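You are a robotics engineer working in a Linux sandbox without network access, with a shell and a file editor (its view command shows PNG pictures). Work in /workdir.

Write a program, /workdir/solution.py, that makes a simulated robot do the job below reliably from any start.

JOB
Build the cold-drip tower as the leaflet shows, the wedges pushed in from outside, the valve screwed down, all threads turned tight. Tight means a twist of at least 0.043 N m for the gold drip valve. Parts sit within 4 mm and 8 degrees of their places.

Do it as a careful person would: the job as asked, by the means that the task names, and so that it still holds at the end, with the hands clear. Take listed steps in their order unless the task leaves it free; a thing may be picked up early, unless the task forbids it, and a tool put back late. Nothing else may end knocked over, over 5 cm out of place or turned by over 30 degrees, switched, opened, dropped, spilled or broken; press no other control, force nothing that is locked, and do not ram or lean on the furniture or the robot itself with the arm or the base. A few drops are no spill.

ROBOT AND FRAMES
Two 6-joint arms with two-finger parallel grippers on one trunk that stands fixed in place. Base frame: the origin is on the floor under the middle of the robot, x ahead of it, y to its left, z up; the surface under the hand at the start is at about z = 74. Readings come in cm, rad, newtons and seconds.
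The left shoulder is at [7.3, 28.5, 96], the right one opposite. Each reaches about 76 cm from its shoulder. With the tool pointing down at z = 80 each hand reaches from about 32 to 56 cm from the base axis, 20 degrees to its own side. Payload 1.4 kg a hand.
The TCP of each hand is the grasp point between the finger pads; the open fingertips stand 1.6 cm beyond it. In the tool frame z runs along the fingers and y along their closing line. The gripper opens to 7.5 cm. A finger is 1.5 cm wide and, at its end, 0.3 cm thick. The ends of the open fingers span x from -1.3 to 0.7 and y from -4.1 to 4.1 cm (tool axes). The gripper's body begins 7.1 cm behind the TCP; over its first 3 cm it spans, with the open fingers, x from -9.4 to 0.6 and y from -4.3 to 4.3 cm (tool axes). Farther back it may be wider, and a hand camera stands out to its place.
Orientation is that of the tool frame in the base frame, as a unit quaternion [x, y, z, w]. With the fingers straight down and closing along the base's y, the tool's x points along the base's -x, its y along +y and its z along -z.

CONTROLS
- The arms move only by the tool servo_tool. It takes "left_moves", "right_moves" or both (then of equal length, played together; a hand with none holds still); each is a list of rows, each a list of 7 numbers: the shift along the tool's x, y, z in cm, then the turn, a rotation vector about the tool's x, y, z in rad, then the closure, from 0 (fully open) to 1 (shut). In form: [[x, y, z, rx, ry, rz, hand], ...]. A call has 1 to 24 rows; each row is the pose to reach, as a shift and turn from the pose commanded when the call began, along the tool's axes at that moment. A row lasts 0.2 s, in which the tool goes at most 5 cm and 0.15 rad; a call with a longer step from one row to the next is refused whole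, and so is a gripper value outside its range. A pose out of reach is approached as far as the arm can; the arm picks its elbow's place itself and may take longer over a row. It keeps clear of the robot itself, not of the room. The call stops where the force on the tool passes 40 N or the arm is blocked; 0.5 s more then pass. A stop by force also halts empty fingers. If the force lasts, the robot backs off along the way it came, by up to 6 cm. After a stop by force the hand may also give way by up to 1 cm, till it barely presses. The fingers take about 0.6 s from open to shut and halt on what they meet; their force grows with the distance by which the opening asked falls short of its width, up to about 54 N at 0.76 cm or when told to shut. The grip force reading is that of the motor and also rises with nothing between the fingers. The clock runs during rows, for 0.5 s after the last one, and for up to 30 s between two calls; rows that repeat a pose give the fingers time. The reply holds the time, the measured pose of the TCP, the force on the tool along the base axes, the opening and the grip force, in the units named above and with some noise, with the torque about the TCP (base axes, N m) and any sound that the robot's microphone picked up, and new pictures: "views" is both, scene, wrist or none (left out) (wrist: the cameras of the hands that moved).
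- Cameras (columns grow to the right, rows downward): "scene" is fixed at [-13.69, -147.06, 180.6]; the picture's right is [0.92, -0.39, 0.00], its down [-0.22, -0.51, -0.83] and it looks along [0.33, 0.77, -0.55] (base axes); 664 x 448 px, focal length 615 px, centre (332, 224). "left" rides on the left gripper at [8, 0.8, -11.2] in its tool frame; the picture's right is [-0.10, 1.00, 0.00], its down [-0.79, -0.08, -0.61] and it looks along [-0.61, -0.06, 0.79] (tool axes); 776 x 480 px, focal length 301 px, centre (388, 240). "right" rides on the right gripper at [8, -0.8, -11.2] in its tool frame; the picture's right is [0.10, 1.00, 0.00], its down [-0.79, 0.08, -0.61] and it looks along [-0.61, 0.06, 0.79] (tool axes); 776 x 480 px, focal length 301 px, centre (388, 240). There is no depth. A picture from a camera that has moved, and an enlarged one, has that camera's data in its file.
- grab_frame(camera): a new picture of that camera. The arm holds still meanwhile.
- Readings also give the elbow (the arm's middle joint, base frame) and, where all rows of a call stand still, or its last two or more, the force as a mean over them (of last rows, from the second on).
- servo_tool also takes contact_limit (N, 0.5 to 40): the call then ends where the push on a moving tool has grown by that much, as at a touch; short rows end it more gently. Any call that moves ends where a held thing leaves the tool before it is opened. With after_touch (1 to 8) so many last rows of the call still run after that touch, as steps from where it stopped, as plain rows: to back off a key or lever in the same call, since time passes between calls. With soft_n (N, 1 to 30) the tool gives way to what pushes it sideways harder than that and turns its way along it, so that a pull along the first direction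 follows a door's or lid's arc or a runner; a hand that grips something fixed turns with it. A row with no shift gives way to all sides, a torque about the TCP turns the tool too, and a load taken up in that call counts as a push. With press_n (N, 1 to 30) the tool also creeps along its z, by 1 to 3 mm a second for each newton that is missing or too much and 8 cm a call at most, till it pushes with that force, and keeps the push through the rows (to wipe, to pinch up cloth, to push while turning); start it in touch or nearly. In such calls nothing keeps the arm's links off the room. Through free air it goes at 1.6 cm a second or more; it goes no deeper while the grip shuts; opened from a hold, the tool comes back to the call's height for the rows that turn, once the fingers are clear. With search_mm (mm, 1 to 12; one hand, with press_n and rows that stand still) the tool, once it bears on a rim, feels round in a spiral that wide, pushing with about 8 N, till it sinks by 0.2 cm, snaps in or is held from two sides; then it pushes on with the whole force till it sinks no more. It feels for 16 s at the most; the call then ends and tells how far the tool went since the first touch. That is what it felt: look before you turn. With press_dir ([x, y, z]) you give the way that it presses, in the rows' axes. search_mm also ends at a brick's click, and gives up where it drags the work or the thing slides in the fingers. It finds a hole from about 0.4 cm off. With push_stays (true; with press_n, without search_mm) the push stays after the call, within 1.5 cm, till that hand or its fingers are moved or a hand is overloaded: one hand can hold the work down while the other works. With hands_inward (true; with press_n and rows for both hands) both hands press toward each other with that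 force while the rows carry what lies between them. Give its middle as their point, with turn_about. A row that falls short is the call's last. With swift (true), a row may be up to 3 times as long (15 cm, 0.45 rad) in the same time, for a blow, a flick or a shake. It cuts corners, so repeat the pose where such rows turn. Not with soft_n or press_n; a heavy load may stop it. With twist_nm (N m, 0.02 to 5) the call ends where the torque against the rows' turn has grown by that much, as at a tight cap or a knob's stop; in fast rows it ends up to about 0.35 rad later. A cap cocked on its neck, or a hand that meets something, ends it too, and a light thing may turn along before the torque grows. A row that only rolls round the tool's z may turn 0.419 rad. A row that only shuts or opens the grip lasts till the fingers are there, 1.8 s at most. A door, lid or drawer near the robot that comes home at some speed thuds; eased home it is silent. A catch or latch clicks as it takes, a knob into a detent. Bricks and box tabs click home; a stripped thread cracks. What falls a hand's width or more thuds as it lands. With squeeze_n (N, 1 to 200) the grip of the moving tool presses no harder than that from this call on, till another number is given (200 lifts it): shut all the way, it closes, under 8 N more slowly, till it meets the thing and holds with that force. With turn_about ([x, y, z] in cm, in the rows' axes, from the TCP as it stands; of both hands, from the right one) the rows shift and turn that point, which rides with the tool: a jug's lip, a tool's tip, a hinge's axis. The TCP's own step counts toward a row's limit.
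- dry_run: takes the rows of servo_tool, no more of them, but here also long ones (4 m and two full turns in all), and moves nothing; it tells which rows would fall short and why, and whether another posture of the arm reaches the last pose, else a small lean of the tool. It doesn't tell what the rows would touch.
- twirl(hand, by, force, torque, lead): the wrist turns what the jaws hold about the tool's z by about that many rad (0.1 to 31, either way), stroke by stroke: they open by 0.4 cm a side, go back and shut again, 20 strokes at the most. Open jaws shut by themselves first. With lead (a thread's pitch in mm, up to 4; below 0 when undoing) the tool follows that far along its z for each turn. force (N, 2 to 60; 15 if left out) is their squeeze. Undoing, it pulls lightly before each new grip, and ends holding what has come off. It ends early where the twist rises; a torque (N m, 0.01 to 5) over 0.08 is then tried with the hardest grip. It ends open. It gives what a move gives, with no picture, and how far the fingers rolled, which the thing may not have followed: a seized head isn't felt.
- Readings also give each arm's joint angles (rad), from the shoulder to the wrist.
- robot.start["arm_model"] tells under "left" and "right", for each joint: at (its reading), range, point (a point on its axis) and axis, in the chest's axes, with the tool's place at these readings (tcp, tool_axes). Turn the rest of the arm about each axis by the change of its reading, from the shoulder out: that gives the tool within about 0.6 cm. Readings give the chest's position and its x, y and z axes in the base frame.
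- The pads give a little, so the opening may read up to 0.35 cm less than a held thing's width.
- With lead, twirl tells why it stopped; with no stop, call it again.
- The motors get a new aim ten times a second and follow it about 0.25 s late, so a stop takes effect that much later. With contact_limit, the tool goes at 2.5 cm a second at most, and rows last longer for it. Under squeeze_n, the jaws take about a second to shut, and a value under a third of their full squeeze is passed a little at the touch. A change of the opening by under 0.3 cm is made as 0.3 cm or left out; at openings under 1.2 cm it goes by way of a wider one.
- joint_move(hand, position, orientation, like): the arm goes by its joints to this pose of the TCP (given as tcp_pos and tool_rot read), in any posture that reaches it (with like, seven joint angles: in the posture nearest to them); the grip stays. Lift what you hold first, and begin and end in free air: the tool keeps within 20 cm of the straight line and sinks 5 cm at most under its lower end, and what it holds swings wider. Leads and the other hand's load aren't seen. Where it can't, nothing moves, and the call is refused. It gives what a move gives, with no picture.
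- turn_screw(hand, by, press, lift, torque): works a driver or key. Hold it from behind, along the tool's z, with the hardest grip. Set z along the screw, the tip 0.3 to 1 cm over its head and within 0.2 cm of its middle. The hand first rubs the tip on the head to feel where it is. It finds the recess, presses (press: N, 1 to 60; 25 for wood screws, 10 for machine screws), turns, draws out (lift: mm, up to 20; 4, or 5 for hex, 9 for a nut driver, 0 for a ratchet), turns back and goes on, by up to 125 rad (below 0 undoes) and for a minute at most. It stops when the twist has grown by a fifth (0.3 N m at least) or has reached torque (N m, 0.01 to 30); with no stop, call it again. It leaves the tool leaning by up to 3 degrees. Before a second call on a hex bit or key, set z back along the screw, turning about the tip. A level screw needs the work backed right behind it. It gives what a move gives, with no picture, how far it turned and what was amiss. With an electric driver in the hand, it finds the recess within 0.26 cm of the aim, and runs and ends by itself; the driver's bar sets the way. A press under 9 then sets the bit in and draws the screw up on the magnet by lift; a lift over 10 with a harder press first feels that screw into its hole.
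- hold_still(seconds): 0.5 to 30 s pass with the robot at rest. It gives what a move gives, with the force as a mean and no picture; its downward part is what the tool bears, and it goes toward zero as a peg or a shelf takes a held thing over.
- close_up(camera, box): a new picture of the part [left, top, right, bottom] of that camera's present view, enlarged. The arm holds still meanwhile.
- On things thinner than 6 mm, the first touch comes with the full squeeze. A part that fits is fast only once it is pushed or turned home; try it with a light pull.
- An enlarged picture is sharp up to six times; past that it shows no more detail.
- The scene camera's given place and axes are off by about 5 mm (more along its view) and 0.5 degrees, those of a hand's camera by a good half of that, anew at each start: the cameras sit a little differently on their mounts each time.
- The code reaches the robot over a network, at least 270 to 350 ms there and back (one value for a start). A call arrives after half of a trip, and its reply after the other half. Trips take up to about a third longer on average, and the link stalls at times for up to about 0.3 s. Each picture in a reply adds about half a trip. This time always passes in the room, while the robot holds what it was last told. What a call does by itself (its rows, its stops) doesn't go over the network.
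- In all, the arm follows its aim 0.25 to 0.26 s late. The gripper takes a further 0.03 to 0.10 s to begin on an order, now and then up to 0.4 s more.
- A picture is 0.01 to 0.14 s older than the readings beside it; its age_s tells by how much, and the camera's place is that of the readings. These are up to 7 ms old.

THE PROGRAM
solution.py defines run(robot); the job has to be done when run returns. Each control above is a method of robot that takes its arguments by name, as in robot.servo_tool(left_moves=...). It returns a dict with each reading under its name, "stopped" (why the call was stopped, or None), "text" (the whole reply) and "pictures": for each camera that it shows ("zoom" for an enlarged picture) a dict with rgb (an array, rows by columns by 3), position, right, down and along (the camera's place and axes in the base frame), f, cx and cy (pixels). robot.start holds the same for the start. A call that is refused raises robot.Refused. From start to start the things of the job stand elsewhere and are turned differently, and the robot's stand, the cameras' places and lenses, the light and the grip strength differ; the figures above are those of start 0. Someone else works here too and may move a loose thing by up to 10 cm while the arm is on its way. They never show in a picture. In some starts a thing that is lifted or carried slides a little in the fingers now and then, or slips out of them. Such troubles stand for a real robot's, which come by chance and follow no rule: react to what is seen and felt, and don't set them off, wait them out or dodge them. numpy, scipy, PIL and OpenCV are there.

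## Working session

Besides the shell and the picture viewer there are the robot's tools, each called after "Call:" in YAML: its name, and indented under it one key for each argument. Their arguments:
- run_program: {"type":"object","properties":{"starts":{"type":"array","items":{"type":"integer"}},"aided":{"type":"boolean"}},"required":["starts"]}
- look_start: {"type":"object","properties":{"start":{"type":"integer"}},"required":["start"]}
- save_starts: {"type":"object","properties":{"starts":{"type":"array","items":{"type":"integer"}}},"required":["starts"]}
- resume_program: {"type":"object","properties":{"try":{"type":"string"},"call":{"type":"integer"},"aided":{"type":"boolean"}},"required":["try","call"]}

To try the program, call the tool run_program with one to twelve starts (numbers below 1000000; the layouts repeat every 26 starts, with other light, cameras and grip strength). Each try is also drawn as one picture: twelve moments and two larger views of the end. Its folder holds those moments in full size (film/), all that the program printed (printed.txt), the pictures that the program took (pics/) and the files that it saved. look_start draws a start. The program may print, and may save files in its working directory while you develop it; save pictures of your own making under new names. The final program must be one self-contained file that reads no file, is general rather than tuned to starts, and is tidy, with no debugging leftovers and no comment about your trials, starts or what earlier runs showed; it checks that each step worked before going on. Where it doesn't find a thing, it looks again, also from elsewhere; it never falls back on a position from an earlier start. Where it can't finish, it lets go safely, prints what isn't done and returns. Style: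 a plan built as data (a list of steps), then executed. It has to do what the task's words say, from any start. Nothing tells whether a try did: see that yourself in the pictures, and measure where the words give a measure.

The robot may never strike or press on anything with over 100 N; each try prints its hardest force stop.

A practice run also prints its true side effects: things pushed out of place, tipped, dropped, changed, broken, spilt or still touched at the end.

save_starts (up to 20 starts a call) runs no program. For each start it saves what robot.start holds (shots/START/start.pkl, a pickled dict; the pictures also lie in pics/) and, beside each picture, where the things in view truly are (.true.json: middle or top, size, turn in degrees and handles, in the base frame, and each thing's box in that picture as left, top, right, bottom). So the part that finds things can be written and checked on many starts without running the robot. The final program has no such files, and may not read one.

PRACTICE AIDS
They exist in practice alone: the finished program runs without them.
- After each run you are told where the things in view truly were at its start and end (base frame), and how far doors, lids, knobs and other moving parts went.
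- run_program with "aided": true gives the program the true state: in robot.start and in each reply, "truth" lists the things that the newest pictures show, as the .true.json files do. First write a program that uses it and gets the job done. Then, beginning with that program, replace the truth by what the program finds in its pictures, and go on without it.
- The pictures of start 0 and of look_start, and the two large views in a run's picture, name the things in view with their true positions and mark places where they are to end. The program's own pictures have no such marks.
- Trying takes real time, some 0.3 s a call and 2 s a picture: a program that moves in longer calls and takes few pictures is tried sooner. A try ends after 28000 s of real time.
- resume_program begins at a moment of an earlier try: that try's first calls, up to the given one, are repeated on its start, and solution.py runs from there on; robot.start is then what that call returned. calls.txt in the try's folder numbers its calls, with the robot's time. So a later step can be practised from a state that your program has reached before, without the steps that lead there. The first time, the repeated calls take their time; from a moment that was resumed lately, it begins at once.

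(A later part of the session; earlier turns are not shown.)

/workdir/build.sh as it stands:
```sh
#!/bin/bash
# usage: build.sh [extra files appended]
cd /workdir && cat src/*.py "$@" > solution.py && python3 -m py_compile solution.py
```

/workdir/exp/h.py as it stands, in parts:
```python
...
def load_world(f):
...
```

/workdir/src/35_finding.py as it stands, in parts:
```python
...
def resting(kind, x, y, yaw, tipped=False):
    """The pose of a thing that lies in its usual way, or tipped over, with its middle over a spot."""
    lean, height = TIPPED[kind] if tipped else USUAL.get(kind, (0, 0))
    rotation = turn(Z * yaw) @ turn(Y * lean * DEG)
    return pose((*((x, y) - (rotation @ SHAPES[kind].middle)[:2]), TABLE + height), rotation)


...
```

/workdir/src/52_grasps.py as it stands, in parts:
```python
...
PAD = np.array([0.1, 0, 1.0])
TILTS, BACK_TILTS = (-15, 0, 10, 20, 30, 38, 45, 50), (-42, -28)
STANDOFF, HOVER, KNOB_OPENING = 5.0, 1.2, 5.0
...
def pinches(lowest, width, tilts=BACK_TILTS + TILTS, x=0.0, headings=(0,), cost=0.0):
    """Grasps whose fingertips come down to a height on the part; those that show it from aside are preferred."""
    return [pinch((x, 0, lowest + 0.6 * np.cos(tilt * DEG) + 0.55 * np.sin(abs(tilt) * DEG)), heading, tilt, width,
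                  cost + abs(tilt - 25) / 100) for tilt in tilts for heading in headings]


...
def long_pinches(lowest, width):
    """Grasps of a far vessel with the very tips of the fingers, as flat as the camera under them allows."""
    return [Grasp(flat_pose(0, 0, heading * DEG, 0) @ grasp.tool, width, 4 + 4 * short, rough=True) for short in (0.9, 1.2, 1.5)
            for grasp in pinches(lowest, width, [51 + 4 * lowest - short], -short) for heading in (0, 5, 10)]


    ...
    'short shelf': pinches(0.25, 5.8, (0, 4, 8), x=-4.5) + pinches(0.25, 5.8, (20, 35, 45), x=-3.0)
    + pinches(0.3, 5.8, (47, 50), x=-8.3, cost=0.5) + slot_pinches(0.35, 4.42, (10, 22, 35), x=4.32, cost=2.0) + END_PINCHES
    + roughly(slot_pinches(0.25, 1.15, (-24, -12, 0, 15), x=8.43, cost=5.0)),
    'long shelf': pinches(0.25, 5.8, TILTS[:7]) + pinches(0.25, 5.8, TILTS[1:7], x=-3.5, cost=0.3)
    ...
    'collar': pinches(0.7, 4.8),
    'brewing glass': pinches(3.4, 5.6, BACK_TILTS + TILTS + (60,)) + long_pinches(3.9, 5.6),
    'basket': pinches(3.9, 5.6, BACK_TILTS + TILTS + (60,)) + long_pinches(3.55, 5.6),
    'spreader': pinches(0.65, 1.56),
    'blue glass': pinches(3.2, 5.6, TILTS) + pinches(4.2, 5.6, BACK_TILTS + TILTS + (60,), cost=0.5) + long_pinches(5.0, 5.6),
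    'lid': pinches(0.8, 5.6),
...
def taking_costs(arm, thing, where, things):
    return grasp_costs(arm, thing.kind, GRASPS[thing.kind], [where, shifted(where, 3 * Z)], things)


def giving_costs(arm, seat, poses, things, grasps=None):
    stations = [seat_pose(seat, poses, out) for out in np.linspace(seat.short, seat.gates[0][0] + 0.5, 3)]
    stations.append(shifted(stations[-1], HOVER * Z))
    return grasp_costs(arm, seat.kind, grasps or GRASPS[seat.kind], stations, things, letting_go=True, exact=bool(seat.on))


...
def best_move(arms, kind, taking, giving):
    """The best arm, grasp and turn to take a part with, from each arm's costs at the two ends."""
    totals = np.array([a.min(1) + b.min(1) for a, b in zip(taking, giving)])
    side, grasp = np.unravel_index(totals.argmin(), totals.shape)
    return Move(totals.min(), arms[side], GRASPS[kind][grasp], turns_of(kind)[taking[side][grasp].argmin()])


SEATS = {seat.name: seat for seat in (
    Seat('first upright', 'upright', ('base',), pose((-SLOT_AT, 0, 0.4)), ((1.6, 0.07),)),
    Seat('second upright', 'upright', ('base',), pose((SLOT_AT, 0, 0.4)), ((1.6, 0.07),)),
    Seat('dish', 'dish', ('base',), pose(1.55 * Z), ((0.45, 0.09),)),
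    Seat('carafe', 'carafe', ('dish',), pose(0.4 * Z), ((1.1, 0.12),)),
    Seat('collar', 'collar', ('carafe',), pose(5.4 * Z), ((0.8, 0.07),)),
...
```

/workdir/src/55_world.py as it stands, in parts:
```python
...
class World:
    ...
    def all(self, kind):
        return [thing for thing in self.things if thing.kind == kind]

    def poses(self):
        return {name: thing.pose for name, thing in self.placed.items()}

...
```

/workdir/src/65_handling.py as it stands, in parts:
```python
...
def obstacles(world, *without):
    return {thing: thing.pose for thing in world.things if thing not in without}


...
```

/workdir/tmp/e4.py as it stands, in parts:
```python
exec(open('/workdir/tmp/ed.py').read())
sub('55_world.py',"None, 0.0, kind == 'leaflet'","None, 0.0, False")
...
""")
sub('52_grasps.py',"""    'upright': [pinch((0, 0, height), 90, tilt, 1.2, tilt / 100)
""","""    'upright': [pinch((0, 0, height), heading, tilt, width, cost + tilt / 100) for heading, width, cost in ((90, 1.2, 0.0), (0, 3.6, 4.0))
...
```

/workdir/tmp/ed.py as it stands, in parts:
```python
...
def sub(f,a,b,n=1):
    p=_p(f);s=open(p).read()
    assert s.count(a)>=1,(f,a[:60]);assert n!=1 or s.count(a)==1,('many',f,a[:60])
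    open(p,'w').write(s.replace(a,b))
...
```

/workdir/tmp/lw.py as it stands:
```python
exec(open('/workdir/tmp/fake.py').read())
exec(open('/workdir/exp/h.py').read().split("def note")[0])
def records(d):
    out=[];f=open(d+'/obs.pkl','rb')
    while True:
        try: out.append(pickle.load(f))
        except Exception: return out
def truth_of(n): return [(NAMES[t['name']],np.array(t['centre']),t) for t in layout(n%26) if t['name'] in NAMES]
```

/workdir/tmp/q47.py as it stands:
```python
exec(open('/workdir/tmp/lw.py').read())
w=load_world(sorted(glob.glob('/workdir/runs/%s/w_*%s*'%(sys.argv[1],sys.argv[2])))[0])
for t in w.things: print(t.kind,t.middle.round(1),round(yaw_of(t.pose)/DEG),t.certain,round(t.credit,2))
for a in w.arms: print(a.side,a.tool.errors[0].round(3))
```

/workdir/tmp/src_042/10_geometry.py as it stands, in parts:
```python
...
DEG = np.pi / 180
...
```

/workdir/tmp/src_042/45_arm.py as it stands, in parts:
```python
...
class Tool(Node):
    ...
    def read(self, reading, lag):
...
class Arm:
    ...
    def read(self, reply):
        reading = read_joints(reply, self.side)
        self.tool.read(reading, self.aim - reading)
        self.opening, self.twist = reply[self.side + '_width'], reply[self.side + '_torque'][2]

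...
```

```bash
cd /workdir && cat > tmp/e5.py <<'E'
exec(open('/workdir/tmp/ed.py').read())
sub('52_grasps.py',"TILTS, BACK_TILTS = (-15, 0, 10, 20, 30, 38, 45, 50), (-42, -28)","TILTS, BACK_TILTS, LEVEL_TILTS = (-15, 0, 10, 20, 30, 38, 45, 50), (-42, -28), (-105, -85, -62, 75, 90, 105)")
sub('52_grasps.py',"+ long_pinches(3.9, 5.6),","+ pinches(3.7, 5.6, LEVEL_TILTS, cost=4.0) + long_pinches(3.9, 5.6),")
sub('52_grasps.py',"+ long_pinches(3.55, 5.6),","+ pinches(3.7, 5.6, LEVEL_TILTS, cost=4.0) + long_pinches(3.55, 5.6),")
sub('52_grasps.py',"cost=0.5) + long_pinches(5.0, 5.6),","cost=0.5)\n    + pinches(4.0, 5.6, LEVEL_TILTS, cost=4.0) + long_pinches(5.0, 5.6),")
E
python3 tmp/e5.py; ./build.sh exp/h.py; cat > tmp/q68.py <<'E'
exec(open('/workdir/tmp/lw.py').read())
rng=np.random.default_rng(0)
for kind,snap in (('blue glass','press-the-second'),('brewing glass','short-shelf'),('basket','brewing-glass')):
    w=load_world(sorted(glob.glob('/workdir/runs/043_start63/w_*%s*.pkl'%snap))[0]);t,=w.all(kind);giving=[giving_costs(a,SEATS[kind],w.poses(),obstacles(w,t)) for a in w.arms]
    R=[]
    for i in range(17):
        p=resting(kind,*((rng.uniform(28,66),rng.uniform(-50,-20),rng.uniform(0,6.28)) if i else (70.7,-43.5,-60*DEG)),True)
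        taking=[taking_costs(a,t,p,{}) for a in w.arms]
        R.append((round(min(np.min(taking),99)),round(min(99,best_move(w.arms,kind,taking,giving).cost))))
    print(kind,R)
E
python3 tmp/q68.py; ls runs/041_start63/w_* | tail -6
```

```text
blue glass [(16, 99), (2, 7), (1, 1), (1, 2), (99, 99), (3, 6), (3, 6), (2, 5), (1, 1), (2, 9), (1, 2), (2, 6), (1, 1), (2, 6), (1, 1), (1, 2), (1, 2)]
brewing glass [(4, 18), (0, 1), (0, 2), (0, 1), (2, 8), (0, 2), (0, 1), (0, 1), (0, 2), (0, 1), (2, 3), (2, 3), (0, 2), (0, 1), (2, 3), (3, 99), (2, 8)]
basket [(8, 99), (0, 1), (1, 1), (1, 1), (2, 8), (3, 6), (0, 1), (2, 8), (0, 1), (2, 3), (0, 1), (3, 8), (0, 1), (0, 1), (0, 1), (0, 1), (1, 2)]
runs/041_start63/w_1178_press-the-first-wedge-home_1724.9.pkl
runs/041_start63/w_1229_second-wedge_1807.1.pkl
runs/041_start63/w_1248_press-the-second-wedge-home_1840.3.pkl
runs/041_start63/w_3568_blue-glass_4285.1.pkl
runs/041_start63/w_3571_clear-the-left-hand_4293.6.pkl
runs/041_start63/w_3574_clear-the-right-hand_4302.2.pkl
```

```bash
cd /workdir
rm -rf tmp/src_044; cp -r src tmp/src_044; ./build.sh exp/h.py; df -h /workdir | tail -1; timeout 300 python3 tmp/s6.py 0 2>&1 | tail -3 | cut -c1-300
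```

```text
/dev/vda        252G   26G   56G  32% /
    raise self._value
TypeError: 'int' object is not iterable
```

```bash
cd /workdir && timeout 300 python3 tmp/s6.py 0 2>&1 | head -24 | tail -17| cut -c1-200
```

```text
    return list(map(*args))
  File "/workdir/tmp/s6.py", line 6, in job
    for i in views:
             ^^^^^
TypeError: 'int' object is not iterable
"""

The above exception was the direct cause of the following exception:

Traceback (most recent call last):
  File "/workdir/tmp/s6.py", line 17, in <module>
    with Pool(2) as p: res=p.map(job,[(s,views) for s in S],1)
                           ~~~~~^^^^^^^^^^^^^^^^^^^^^^^^^^^^^^
```

```bash
cd /workdir && cat tmp/s6.py | cut -c1-220; timeout 500 python3 tmp/s6.py "[0,5,6]" 0 1 2>&1 | tail -8 | cut -c1-300
```

```text
exec(open('/workdir/tmp/fake.py').read())
from multiprocessing import Pool
def job(a):
    s,views=a
    R=Fake(s);w=World(R);t0=time.time();rep=[]
    for i in views:
        R.goto(w,i);cam=w.scene if i==0 else [a for a in w.arms if a.side==R.o['cam']][0].camera
        if i and not w.missing(): break
        w.search_with(cam);rep.append(len(w.missing()))
    L=[]
    for kind,rival,m,merit,*why in w.log:
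        d=[(np.linalg.norm(m-c),k) for k,c,_ in R.truth];dd,k=min(d)
        L.append((s,rival,k if dd<3.2 else '-',merit,*why))
    bad=[x for x in report(w,R).split('  MISSING')[0].split(', ') if 'WRONG' in x]
    return '%d %.0fs n%d %s %s missing %s'%(s,time.time()-t0,R.n,rep,bad,w.missing()),L
views=eval(sys.argv[1]);S=list(map(int,sys.argv[2:])) or [1,2,3,6,8,9,11,12,14,19]
with Pool(2) as p: res=p.map(job,[(s,views) for s in S],1)
for r,_ in res: print(r)
L=[x for _,l in res for x in l];f=lambda x:'%d:%s %d/%d/%d/%d m%.1f'%(x[0],x[2][:5],*(np.array(x[4:])*100),x[3])
for kind in KINDS:
    T=[x for x in L if x[1]==kind and (x[2]==kind or kind not in NAMES.values())];F=[x for x in L if x[1]==kind and x not in T and x[3]>0]
    print(kind,'| ok',len([x for x in T if x[3]>0]),np.round(np.percentile([x[3:] for x in T if x[3]>0] or [[0]*5],10,axis=0),2),'| lost',*[f(x) for x in T if x[3]==0][:5],'| false',*[f(x) for x in sorted(F,key=lambda x:
    with Pool(2) as p: res=p.map(job,[(s,views) for s in S],1)
                           ~~~~~^^^^^^^^^^^^^^^^^^^^^^^^^^^^^^
    return self._map_async(func, iterable, mapstar, chunksize).get()
           ~~~~~~~~~~~~~~~~~~~~~~~~~~~~~~~~~~~~~~~~~~~~~~~~~~~~~~~^^
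    raise self._value
FileNotFoundError: [Errno 2] No such file or directory: '/workdir/runs/016_start0/log.pkl'
```

```bash
cd /workdir && echo "ONLY=[0,1,2]" > exp/e50.py; cat exp/e50.py exp/h.py > tmp/x.py; ./build.sh tmp/x.py
```

```text
(no output)
```

Call:
run_program:
  starts: [48]

```text
start 48: the program ran to its end; ended at 293 s after 198 calls; force stops 0; side effects: none; picture: runs/044_start48/film.png
truly, at the start (base frame, cm): walnut tower base middle [51.2, 4.3, 75.0], turned -92.0 degrees; walnut upright middle [65.7, 36.8, 86.3], turned -114.0 degrees; bamboo wedge middle [37.1, 20.9, 74.9], turned -36.0 degrees; walnut upright middle [62.0, 28.6, 86.3], turned -114.0 degrees; bamboo wedge middle [38.8, 6.3, 74.9], turned 144.0 degrees; short walnut shelf middle [36.5, 33.9, 75.8], turned 94.0 degrees; long walnut shelf middle [48.8, 33.5, 75.8], turned -80.0 degrees; gold drip dish middle [40.9, -45.1, 74.7], turned -34.0 degrees; small glass carafe middle [48.2, -14.4, 77.1], turned -89.0 degrees; white carafe collar middle [41.1, -31.2, 74.9], turned 168.0 degrees; short brewing glass middle [63.0, -0.5, 76.6], turned 53.0 degrees; steel tea basket middle [80.3, -17.4, 76.3], turned -144.0 degrees; white drip spreader middle [39.9, -5.4, 75.0], turned -90.0 degrees; tall blue water glass middle [64.8, 15.9, 77.7], turned 24.0 degrees; round walnut lid middle [66.6, -44.5, 74.8], turned -97.0 degrees; gold drip valve middle [50.3, -33.8, 74.8], turned 141.0 degrees
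truly, at the end (base frame, cm): walnut tower base middle [51.2, 4.3, 75.0], turned -92.0 degrees; walnut upright middle [65.7, 36.8, 86.3], turned -114.0 degrees; bamboo wedge middle [37.1, 20.9, 74.9], turned -36.0 degrees; walnut upright middle [62.0, 28.6, 86.3], turned -114.0 degrees; bamboo wedge middle [38.8, 6.3, 74.9], turned 144.0 degrees; short walnut shelf middle [36.5, 33.9, 75.8], turned 94.0 degrees; long walnut shelf middle [48.8, 33.5, 75.8], turned -80.0 degrees; gold drip dish middle [40.9, -45.1, 74.7], turned -34.0 degrees; small glass carafe middle [48.2, -14.4, 77.1], turned -89.0 degrees; white carafe collar middle [41.1, -31.2, 74.9], turned 168.0 degrees; short brewing glass middle [63.0, -0.5, 76.6], turned 53.0 degrees; steel tea basket middle [80.3, -17.4, 76.3], turned -144.0 degrees; white drip spreader middle [39.9, -5.4, 75.0], turned -90.0 degrees; tall blue water glass middle [64.8, 15.9, 77.7], turned 24.0 degrees; round walnut lid middle [66.6, -44.5, 74.8], turned -97.0 degrees; gold drip valve middle [50.3, -33.8, 74.8], turned 141.0 degrees
```

```bash
cd /workdir && python3 tmp/q47.py 044_start48 look-over; ./build.sh exp/h.py; wc -l solution.py src/*.py
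```

```text
base [52.1  4.6 75. ] 88 True 0.98
stand [ 59.5 -34.   78.1] 0 True 0.98
dish [ 41.6 -45.1  74.7] 0 True 1.0
collar [ 41.9 -31.1  75. ] 0 True 0.94
lid [ 67.5 -44.6  74.9] 0 True 0.81
basket [ 81.4 -17.3  76.3] 0 True 0.77
valve [ 51.2 -33.9  74.9] -87 True 0.88
blue glass [65.8 16.2 77.8] 0 True 0.65
brewing glass [64.  -0.3 76.7] 0 True 0.52
carafe [ 49.1 -14.2  77.1] 0 True 0.79
short shelf [37.4 34.4 75.8] 94 True 0.93
long shelf [49.7 33.9 75.8] 99 True 0.98
rack [64.9 33.1 75. ] 66 True 0.98
rest [45.3 33.1 74.6] 9 True 0.97
wedge [39.7  6.7 74.9] -36 True 0.92
wedge [38.  21.3 74.9] 144 True 0.93
spreader [40.8 -5.1 75. ] 0 True 0.86
upright [66.7 37.2 86.3] 66 True 0.98
upright [63.  29.  86.3] 66 True 0.88
left [ 0.011  0.001  0.012  0.008 -0.057 -0.05 ]
right [ 0.001  0.016 -0.001  0.033 -0.003 -0.007]
  3104 solution.py
   113 src/10_geometry.py
    54 src/15_kinematics.py
   211 src/20_shapes.py
   222 src/30_vision.py
   144 src/35_finding.py
   107 src/40_belief.py
   310 src/45_arm.py
   141 src/50_planning.py
   194 src/52_grasps.py
   336 src/55_world.py
   119 src/60_hands.py
   526 src/65_handling.py
   118 src/70_site.py
   117 src/72_dragging.py
   133 src/75_jobs.py
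    77 src/80_fasteners.py
    63 src/90_plan.py
  6089 total
```

```bash
cd /workdir && ls runs/044_start48; cat runs/044_start48/*.txt | head -60
```

```text
calls.txt
film
film.png
log.txt
obs.pkl
pics
printed.txt
solution.py
w_0190_look-over-the-table_245.1.pkl
w_0191_draw-in-what-is-out-of-reach_246.6.pkl
w_0192_choose-the-site_277.9.pkl
w_0195_clear-the-left-hand_283.9.pkl
w_0198_clear-the-right-hand_292.7.pkl
1 0.9 s joint_move
2 1.2 s close_up
3 2.5 s joint_move
4 2.8 s close_up
5 3.4 s grab_frame
6 5.1 s close_up
7 5.7 s close_up
8 6.8 s close_up
9 8.2 s close_up
10 10.1 s close_up
11 11.4 s close_up
12 16.3 s servo_tool
13 21.2 s servo_tool
14 21.6 s grab_frame
15 25.1 s close_up
16 26.0 s close_up
17 26.9 s close_up
18 28.0 s close_up
19 28.9 s close_up
20 30.9 s close_up
21 31.5 s close_up
22 33.4 s close_up
23 34.4 s close_up
24 35.4 s close_up
25 36.2 s close_up
26 37.0 s close_up
27 37.9 s close_up
28 39.2 s close_up
29 39.8 s close_up
30 40.6 s close_up
31 41.2 s close_up
32 41.9 s close_up
33 43.0 s close_up
34 44.0 s close_up
35 44.9 s close_up
36 45.8 s close_up
37 47.5 s close_up
38 48.4 s close_up
39 49.1 s close_up
40 50.0 s close_up
41 50.7 s close_up
42 51.6 s close_up
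43 56.2 s servo_tool
44 56.5 s grab_frame
45 57.1 s close_up
46 58.2 s grab_frame
47 59.4 s close_up
48 60.9 s close_up
49 63.1 s close_up
50 63.8 s close_up
51 64.5 s close_up
52 65.2 s close_up
53 65.9 s close_up
54 66.5 s close_up
55 68.1 s close_up
56 69.5 s close_up
57 70.1 s close_up
58 70.7 s close_up
59 71.3 s close_up
60 72.2 s close_up
```

```bash
cd /workdir && ls shots | head -50; ls shots/22 2>/dev/null; cat exp/h.py | head -80
```

```text
0
1
10
11
12
13
14
15
16
17
18
19
2
20
21
22
23
24
25
26
27
28
29
3
30
31
32
33
34
35
4
5
6
7
8
9
pics
start.pkl


# ---- development harness
import pickle,os,time,glob,io,traceback
class _P(pickle.Pickler):
    def persistent_id(s,o):
        if isinstance(o,type) and globals().get(o.__name__) is o: return ('c',o.__name__)
        if isinstance(o,Shape):
            for k,v in SHAPES.items():
                if v is o: return ('s',k)
        if o is _S.get('robot'): return ('r','')
class _U(pickle.Unpickler):
    def persistent_load(s,p): return globals()[p[1]] if p[0]=='c' else SHAPES[p[1]] if p[0]=='s' else _S.get('robot')
_S={'robot':object(),'n':0,'t':0.0,'truth':{}}
def load_world(f):
    w=_U(open(f,'rb')).load()
    for a in w.arms:
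        a.__dict__.pop('friction',None)
        if not hasattr(a,'drag'): a.drag=Arm.DRAG.copy()
        a.push=0.0;a.snags=[]
        for k,v in dict(gripped=a.opening,taken_at=None,slipped=False).items(): a.__dict__.setdefault(k,v)
        t=a.tool
        if len(t.errors)<len(Tool.MEANS):
            k=t.part.stop;C=np.insert(np.insert(w.belief.covariance,[k]*6,0,0),[k]*6,0,1);C[k:k+6,k:k+6]=np.diag(Tool.DEVIATIONS[4]**2);w.belief.covariance=C
            for n in w.belief.nodes: n.part=slice(n.part.start+6*(n.part.start>=k),n.part.stop+6*(n.part.stop>=k))
            t.errors=np.vstack([t.errors,np.zeros(6)]);t.causes=np.vstack([t.causes,np.ones(6)])
    w.random=np.random.default_rng(0);w.attempt=0;w.__dict__.setdefault('fallen',set())
    for t in w.things:
        t.__dict__.setdefault('certain',True);t.__dict__.setdefault('credit',1.0);t.__dict__.setdefault('slot',next((SEATS[k].local for k in UPRIGHTS if getattr(w,"placed",{}).get(k) is t),None))
    if getattr(w,'area',None) is None and len(w.things)>8: w.area=np.percentile(np.vstack([carry(t.pose,t.shape.hull)[:,:2] for t in w.things if t.kind!='leaflet']),(0,100),axis=0)
    return w
def note(*a):
    if 'log' in _S: print('%4d %6.1f'%(_S['n'],_S['t']),*[np.round(x,2) if isinstance(x,(np.ndarray,float)) else x for x in a],file=_S['log'],flush=True)
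def snapshot(world,tag):
    world.call('hold_still',seconds=0.5);_P(open('w_%04d_%s_%.1f.pkl'%(_S['n'],tag.replace(' ','-'),_S['t']),'wb')).dump(world);note('SNAP',tag,'cpu %.0f'%time.process_time())
def _wrap(owner,name):
    def deco(f):
        old=globals()[name] if owner is None else getattr(owner,name);new=lambda *a,**k:f(old,*a,**k)
        if owner is None: globals()[name]=new
        else: setattr(owner,name,new)
    return deco
@_wrap(World,'call')
def _(old,w,control,**k):
    _S['n']+=1;r=old(w,control,**k);_S['t']=r.get('time',_S['t']);_S['reply']=r if 'left_force' in r else _S.get('reply')
    if 'obs' in _S and 'left_force' in r: pickle.dump(('call',_S['n'],control,{x:y for x,y in k.items() if 'moves' not in x},{x:y for x,y in r.items() if x not in('pictures','text','truth')},[a.aim for a in w.arms],[a.pose for a in w.arms]),_S['obs'])
    if r.get('stopped') or r.get('sound'): note('!!',control,r.get('stopped'),r.get('sound'))
    if r.get('truth') and r.get('pictures'): _S['T']=r['truth']['things'] if isinstance(r['truth'],dict) and 'things' in r['truth'] else r['truth']
    if 'obs' in _S and r.get('truth') and r.get('pictures'): pickle.dump(('truth',_S['n'],r['truth']),_S['obs'])
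    return r
@_wrap(World,'view')
def _(old,w,camera,picture):
    v=old(w,camera,picture);v.n=_S['n']
    if 'obs' in _S: pickle.dump(('view',v.n,camera.name,cv2.imencode('.png',v.mask)[1],v.balls.astype(np.float32)),_S['obs'])
    return v
@_wrap(World,'fit')
def _(old,w,view,shape,where,cov,ignored=None):
    r=old(w,view,shape,where,cov,ignored);_S['fit']=r[0];_S['cov']=cov;return r
@_wrap(World,'observe')
def _(old,w,view,thing,*a,**k):
    b=thing.pose;cam=view.source.pose;sol=[(t.kind,t.pose.astype(np.float32)) for t in w.things if t is not thing];r=old(w,view,thing,*a,**k);f=_S['fit']
    if 'obs' in _S: pickle.dump(('obs',view.n,thing.kind,None if r is None else bool(r>=a[1]),cam,b,tuple(f),_S['cov'],sol),_S['obs']);_S['obs'].flush()
    return r
@_wrap(Trouble,'__init__')
def _(old,e,*a):
    old(e,*a);note('TROUBLE',*a)
@_wrap(None,'carry_out')
def _(old,w,step):
    def act(*a):
        try: step.action(*a)
        except Trouble: raise
        except Exception: note('ERROR',traceback.format_exc()[-900:]);raise
    note('STEP',step.name);r=old(w,step._replace(action=act))
    w.dev_done=getattr(w,'dev_done',[])+[step.name]*bool(r);snapshot(w,step.name);return r
def run(robot,_run=run,_World=World):
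    global PLAN
    _S.update(robot=robot,log=open('log.txt','w'),obs=open('obs.pkl','wb'),t=robot.start['time']);np.set_printoptions(suppress=True,linewidth=200)
    if 'ONLY' in globals(): PLAN=[s for i,s in enumerate(PLAN) if i in ONLY]
    if robot.start['time']>0:
        F=glob.glob(os.getcwd()+'/../*_start%s/w_*.pkl'%os.getcwd().split('_start')[1].split('_')[0]);F=[f for f in F if abs(float(f[:-4].split('_')[-1])-robot.start['time'])<0.3 and ('FROM' not in globals() or FROM in f)]
        f=sorted(F)[-1];w=load_world(f);_S['n']=int(os.path.basename(f)[2:6]);note('RESUME',f)
```

```bash
cd /workdir && python3 -c "
import json,glob
for f in glob.glob('shots/22/pics/*scene*.true.json'):
    d=json.load(open(f)); T=d['things'] if isinstance(d,dict) and 'things' in d else d
    for t in T: print(str(t)[:170])
"
```

```text
{'name': 'walnut tower base', 'centre': [51.2, 4.3, 75.0], 'size': [21.0, 11.0, 2.0], 'yaw': -92.0, 'tilt': 0, 'foot_top_z': [74.0, 76.0], 'box': [256, 198, 345, 248]}
{'name': 'walnut upright', 'centre': [65.7, 36.8, 86.3], 'size': [1.2, 5.0, 23.8], 'yaw': -114.0, 'tilt': 0, 'foot_top_z': [74.4, 98.2], 'box': [143, 115, 180, 171]}
{'name': 'bamboo wedge', 'centre': [37.1, 20.9, 74.9], 'size': [4.4, 1.6, 1.8], 'yaw': -36.0, 'tilt': 0, 'foot_top_z': [74.0, 75.8], 'box': [221, 276, 233, 286]}
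{'name': 'walnut upright', 'centre': [62.0, 28.6, 86.3], 'size': [1.2, 5.0, 23.8], 'yaw': -114.0, 'tilt': 0, 'foot_top_z': [74.4, 98.2], 'box': [179, 131, 211, 186]}
{'name': 'bamboo wedge', 'centre': [38.8, 6.3, 74.9], 'size': [4.4, 1.6, 1.8], 'yaw': 144.0, 'tilt': 0, 'foot_top_z': [74.0, 75.8], 'box': [281, 265, 296, 282]}
{'name': 'short walnut shelf', 'centre': [36.5, 33.9, 75.8], 'size': [18.0, 5.8, 1.2], 'yaw': 94.0, 'tilt': 0, 'foot_top_z': [75.2, 76.4], 'box': [131, 265, 210, 291]}
{'name': 'long walnut shelf', 'centre': [48.8, 33.5, 75.8], 'size': [21.0, 5.8, 1.2], 'yaw': -80.0, 'tilt': 0, 'foot_top_z': [75.2, 76.4], 'box': [134, 214, 185, 245]}
{'name': 'gold drip dish', 'centre': [40.9, -45.1, 74.7], 'size': [5.8, 5.8, 1.5], 'yaw': -34.0, 'tilt': 0, 'foot_top_z': [74.0, 75.5], 'box': [494, 259, 520, 284]}
{'name': 'small glass carafe', 'centre': [48.2, -14.4, 77.1], 'size': [5.0, 5.0, 6.2], 'yaw': -89.0, 'tilt': 0, 'foot_top_z': [74.0, 80.2], 'box': [370, 223, 380, 231]}
{'name': 'white carafe collar', 'centre': [41.1, -31.2, 74.9], 'size': [4.8, 4.8, 1.9], 'yaw': 168.0, 'tilt': 0, 'foot_top_z': [74.0, 75.9], 'box': [438, 257, 459, 278]}
{'name': 'short brewing glass', 'centre': [63.0, -0.5, 76.6], 'size': [5.6, 5.6, 5.3], 'yaw': 53.0, 'tilt': 0, 'foot_top_z': [74.0, 79.3], 'box': [311, 161, 334, 187]}
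{'name': 'steel tea basket', 'centre': [80.3, -17.4, 76.3], 'size': [5.6, 5.6, 4.7], 'yaw': -144.0, 'tilt': 0, 'foot_top_z': [74.0, 78.7], 'box': [381, 101, 403, 125]}
{'name': 'white drip spreader', 'centre': [39.9, -5.4, 75.0], 'size': [4.9, 4.9, 2.0], 'yaw': -90.0, 'tilt': 0, 'foot_top_z': [74.0, 76.0], 'box': [329, 260, 337, 280]}
{'name': 'tall blue water glass', 'centre': [64.8, 15.9, 77.7], 'size': [5.6, 5.6, 7.5], 'yaw': 24.0, 'tilt': 0, 'foot_top_z': [74.0, 81.5], 'box': [242, 148, 268, 178]}
{'name': 'round walnut lid', 'centre': [66.6, -44.5, 74.8], 'size': [5.6, 5.6, 1.7], 'yaw': -97.0, 'tilt': 0, 'foot_top_z': [74.0, 75.7], 'box': [488, 160, 511, 182]}
{'name': 'gold drip valve', 'centre': [50.3, -33.8, 74.8], 'size': [2.6, 2.6, 8.9], 'yaw': 141.0, 'tilt': 82, 'foot_top_z': [72.7, 76.9], 'box': [439, 226, 477, 237]}
```

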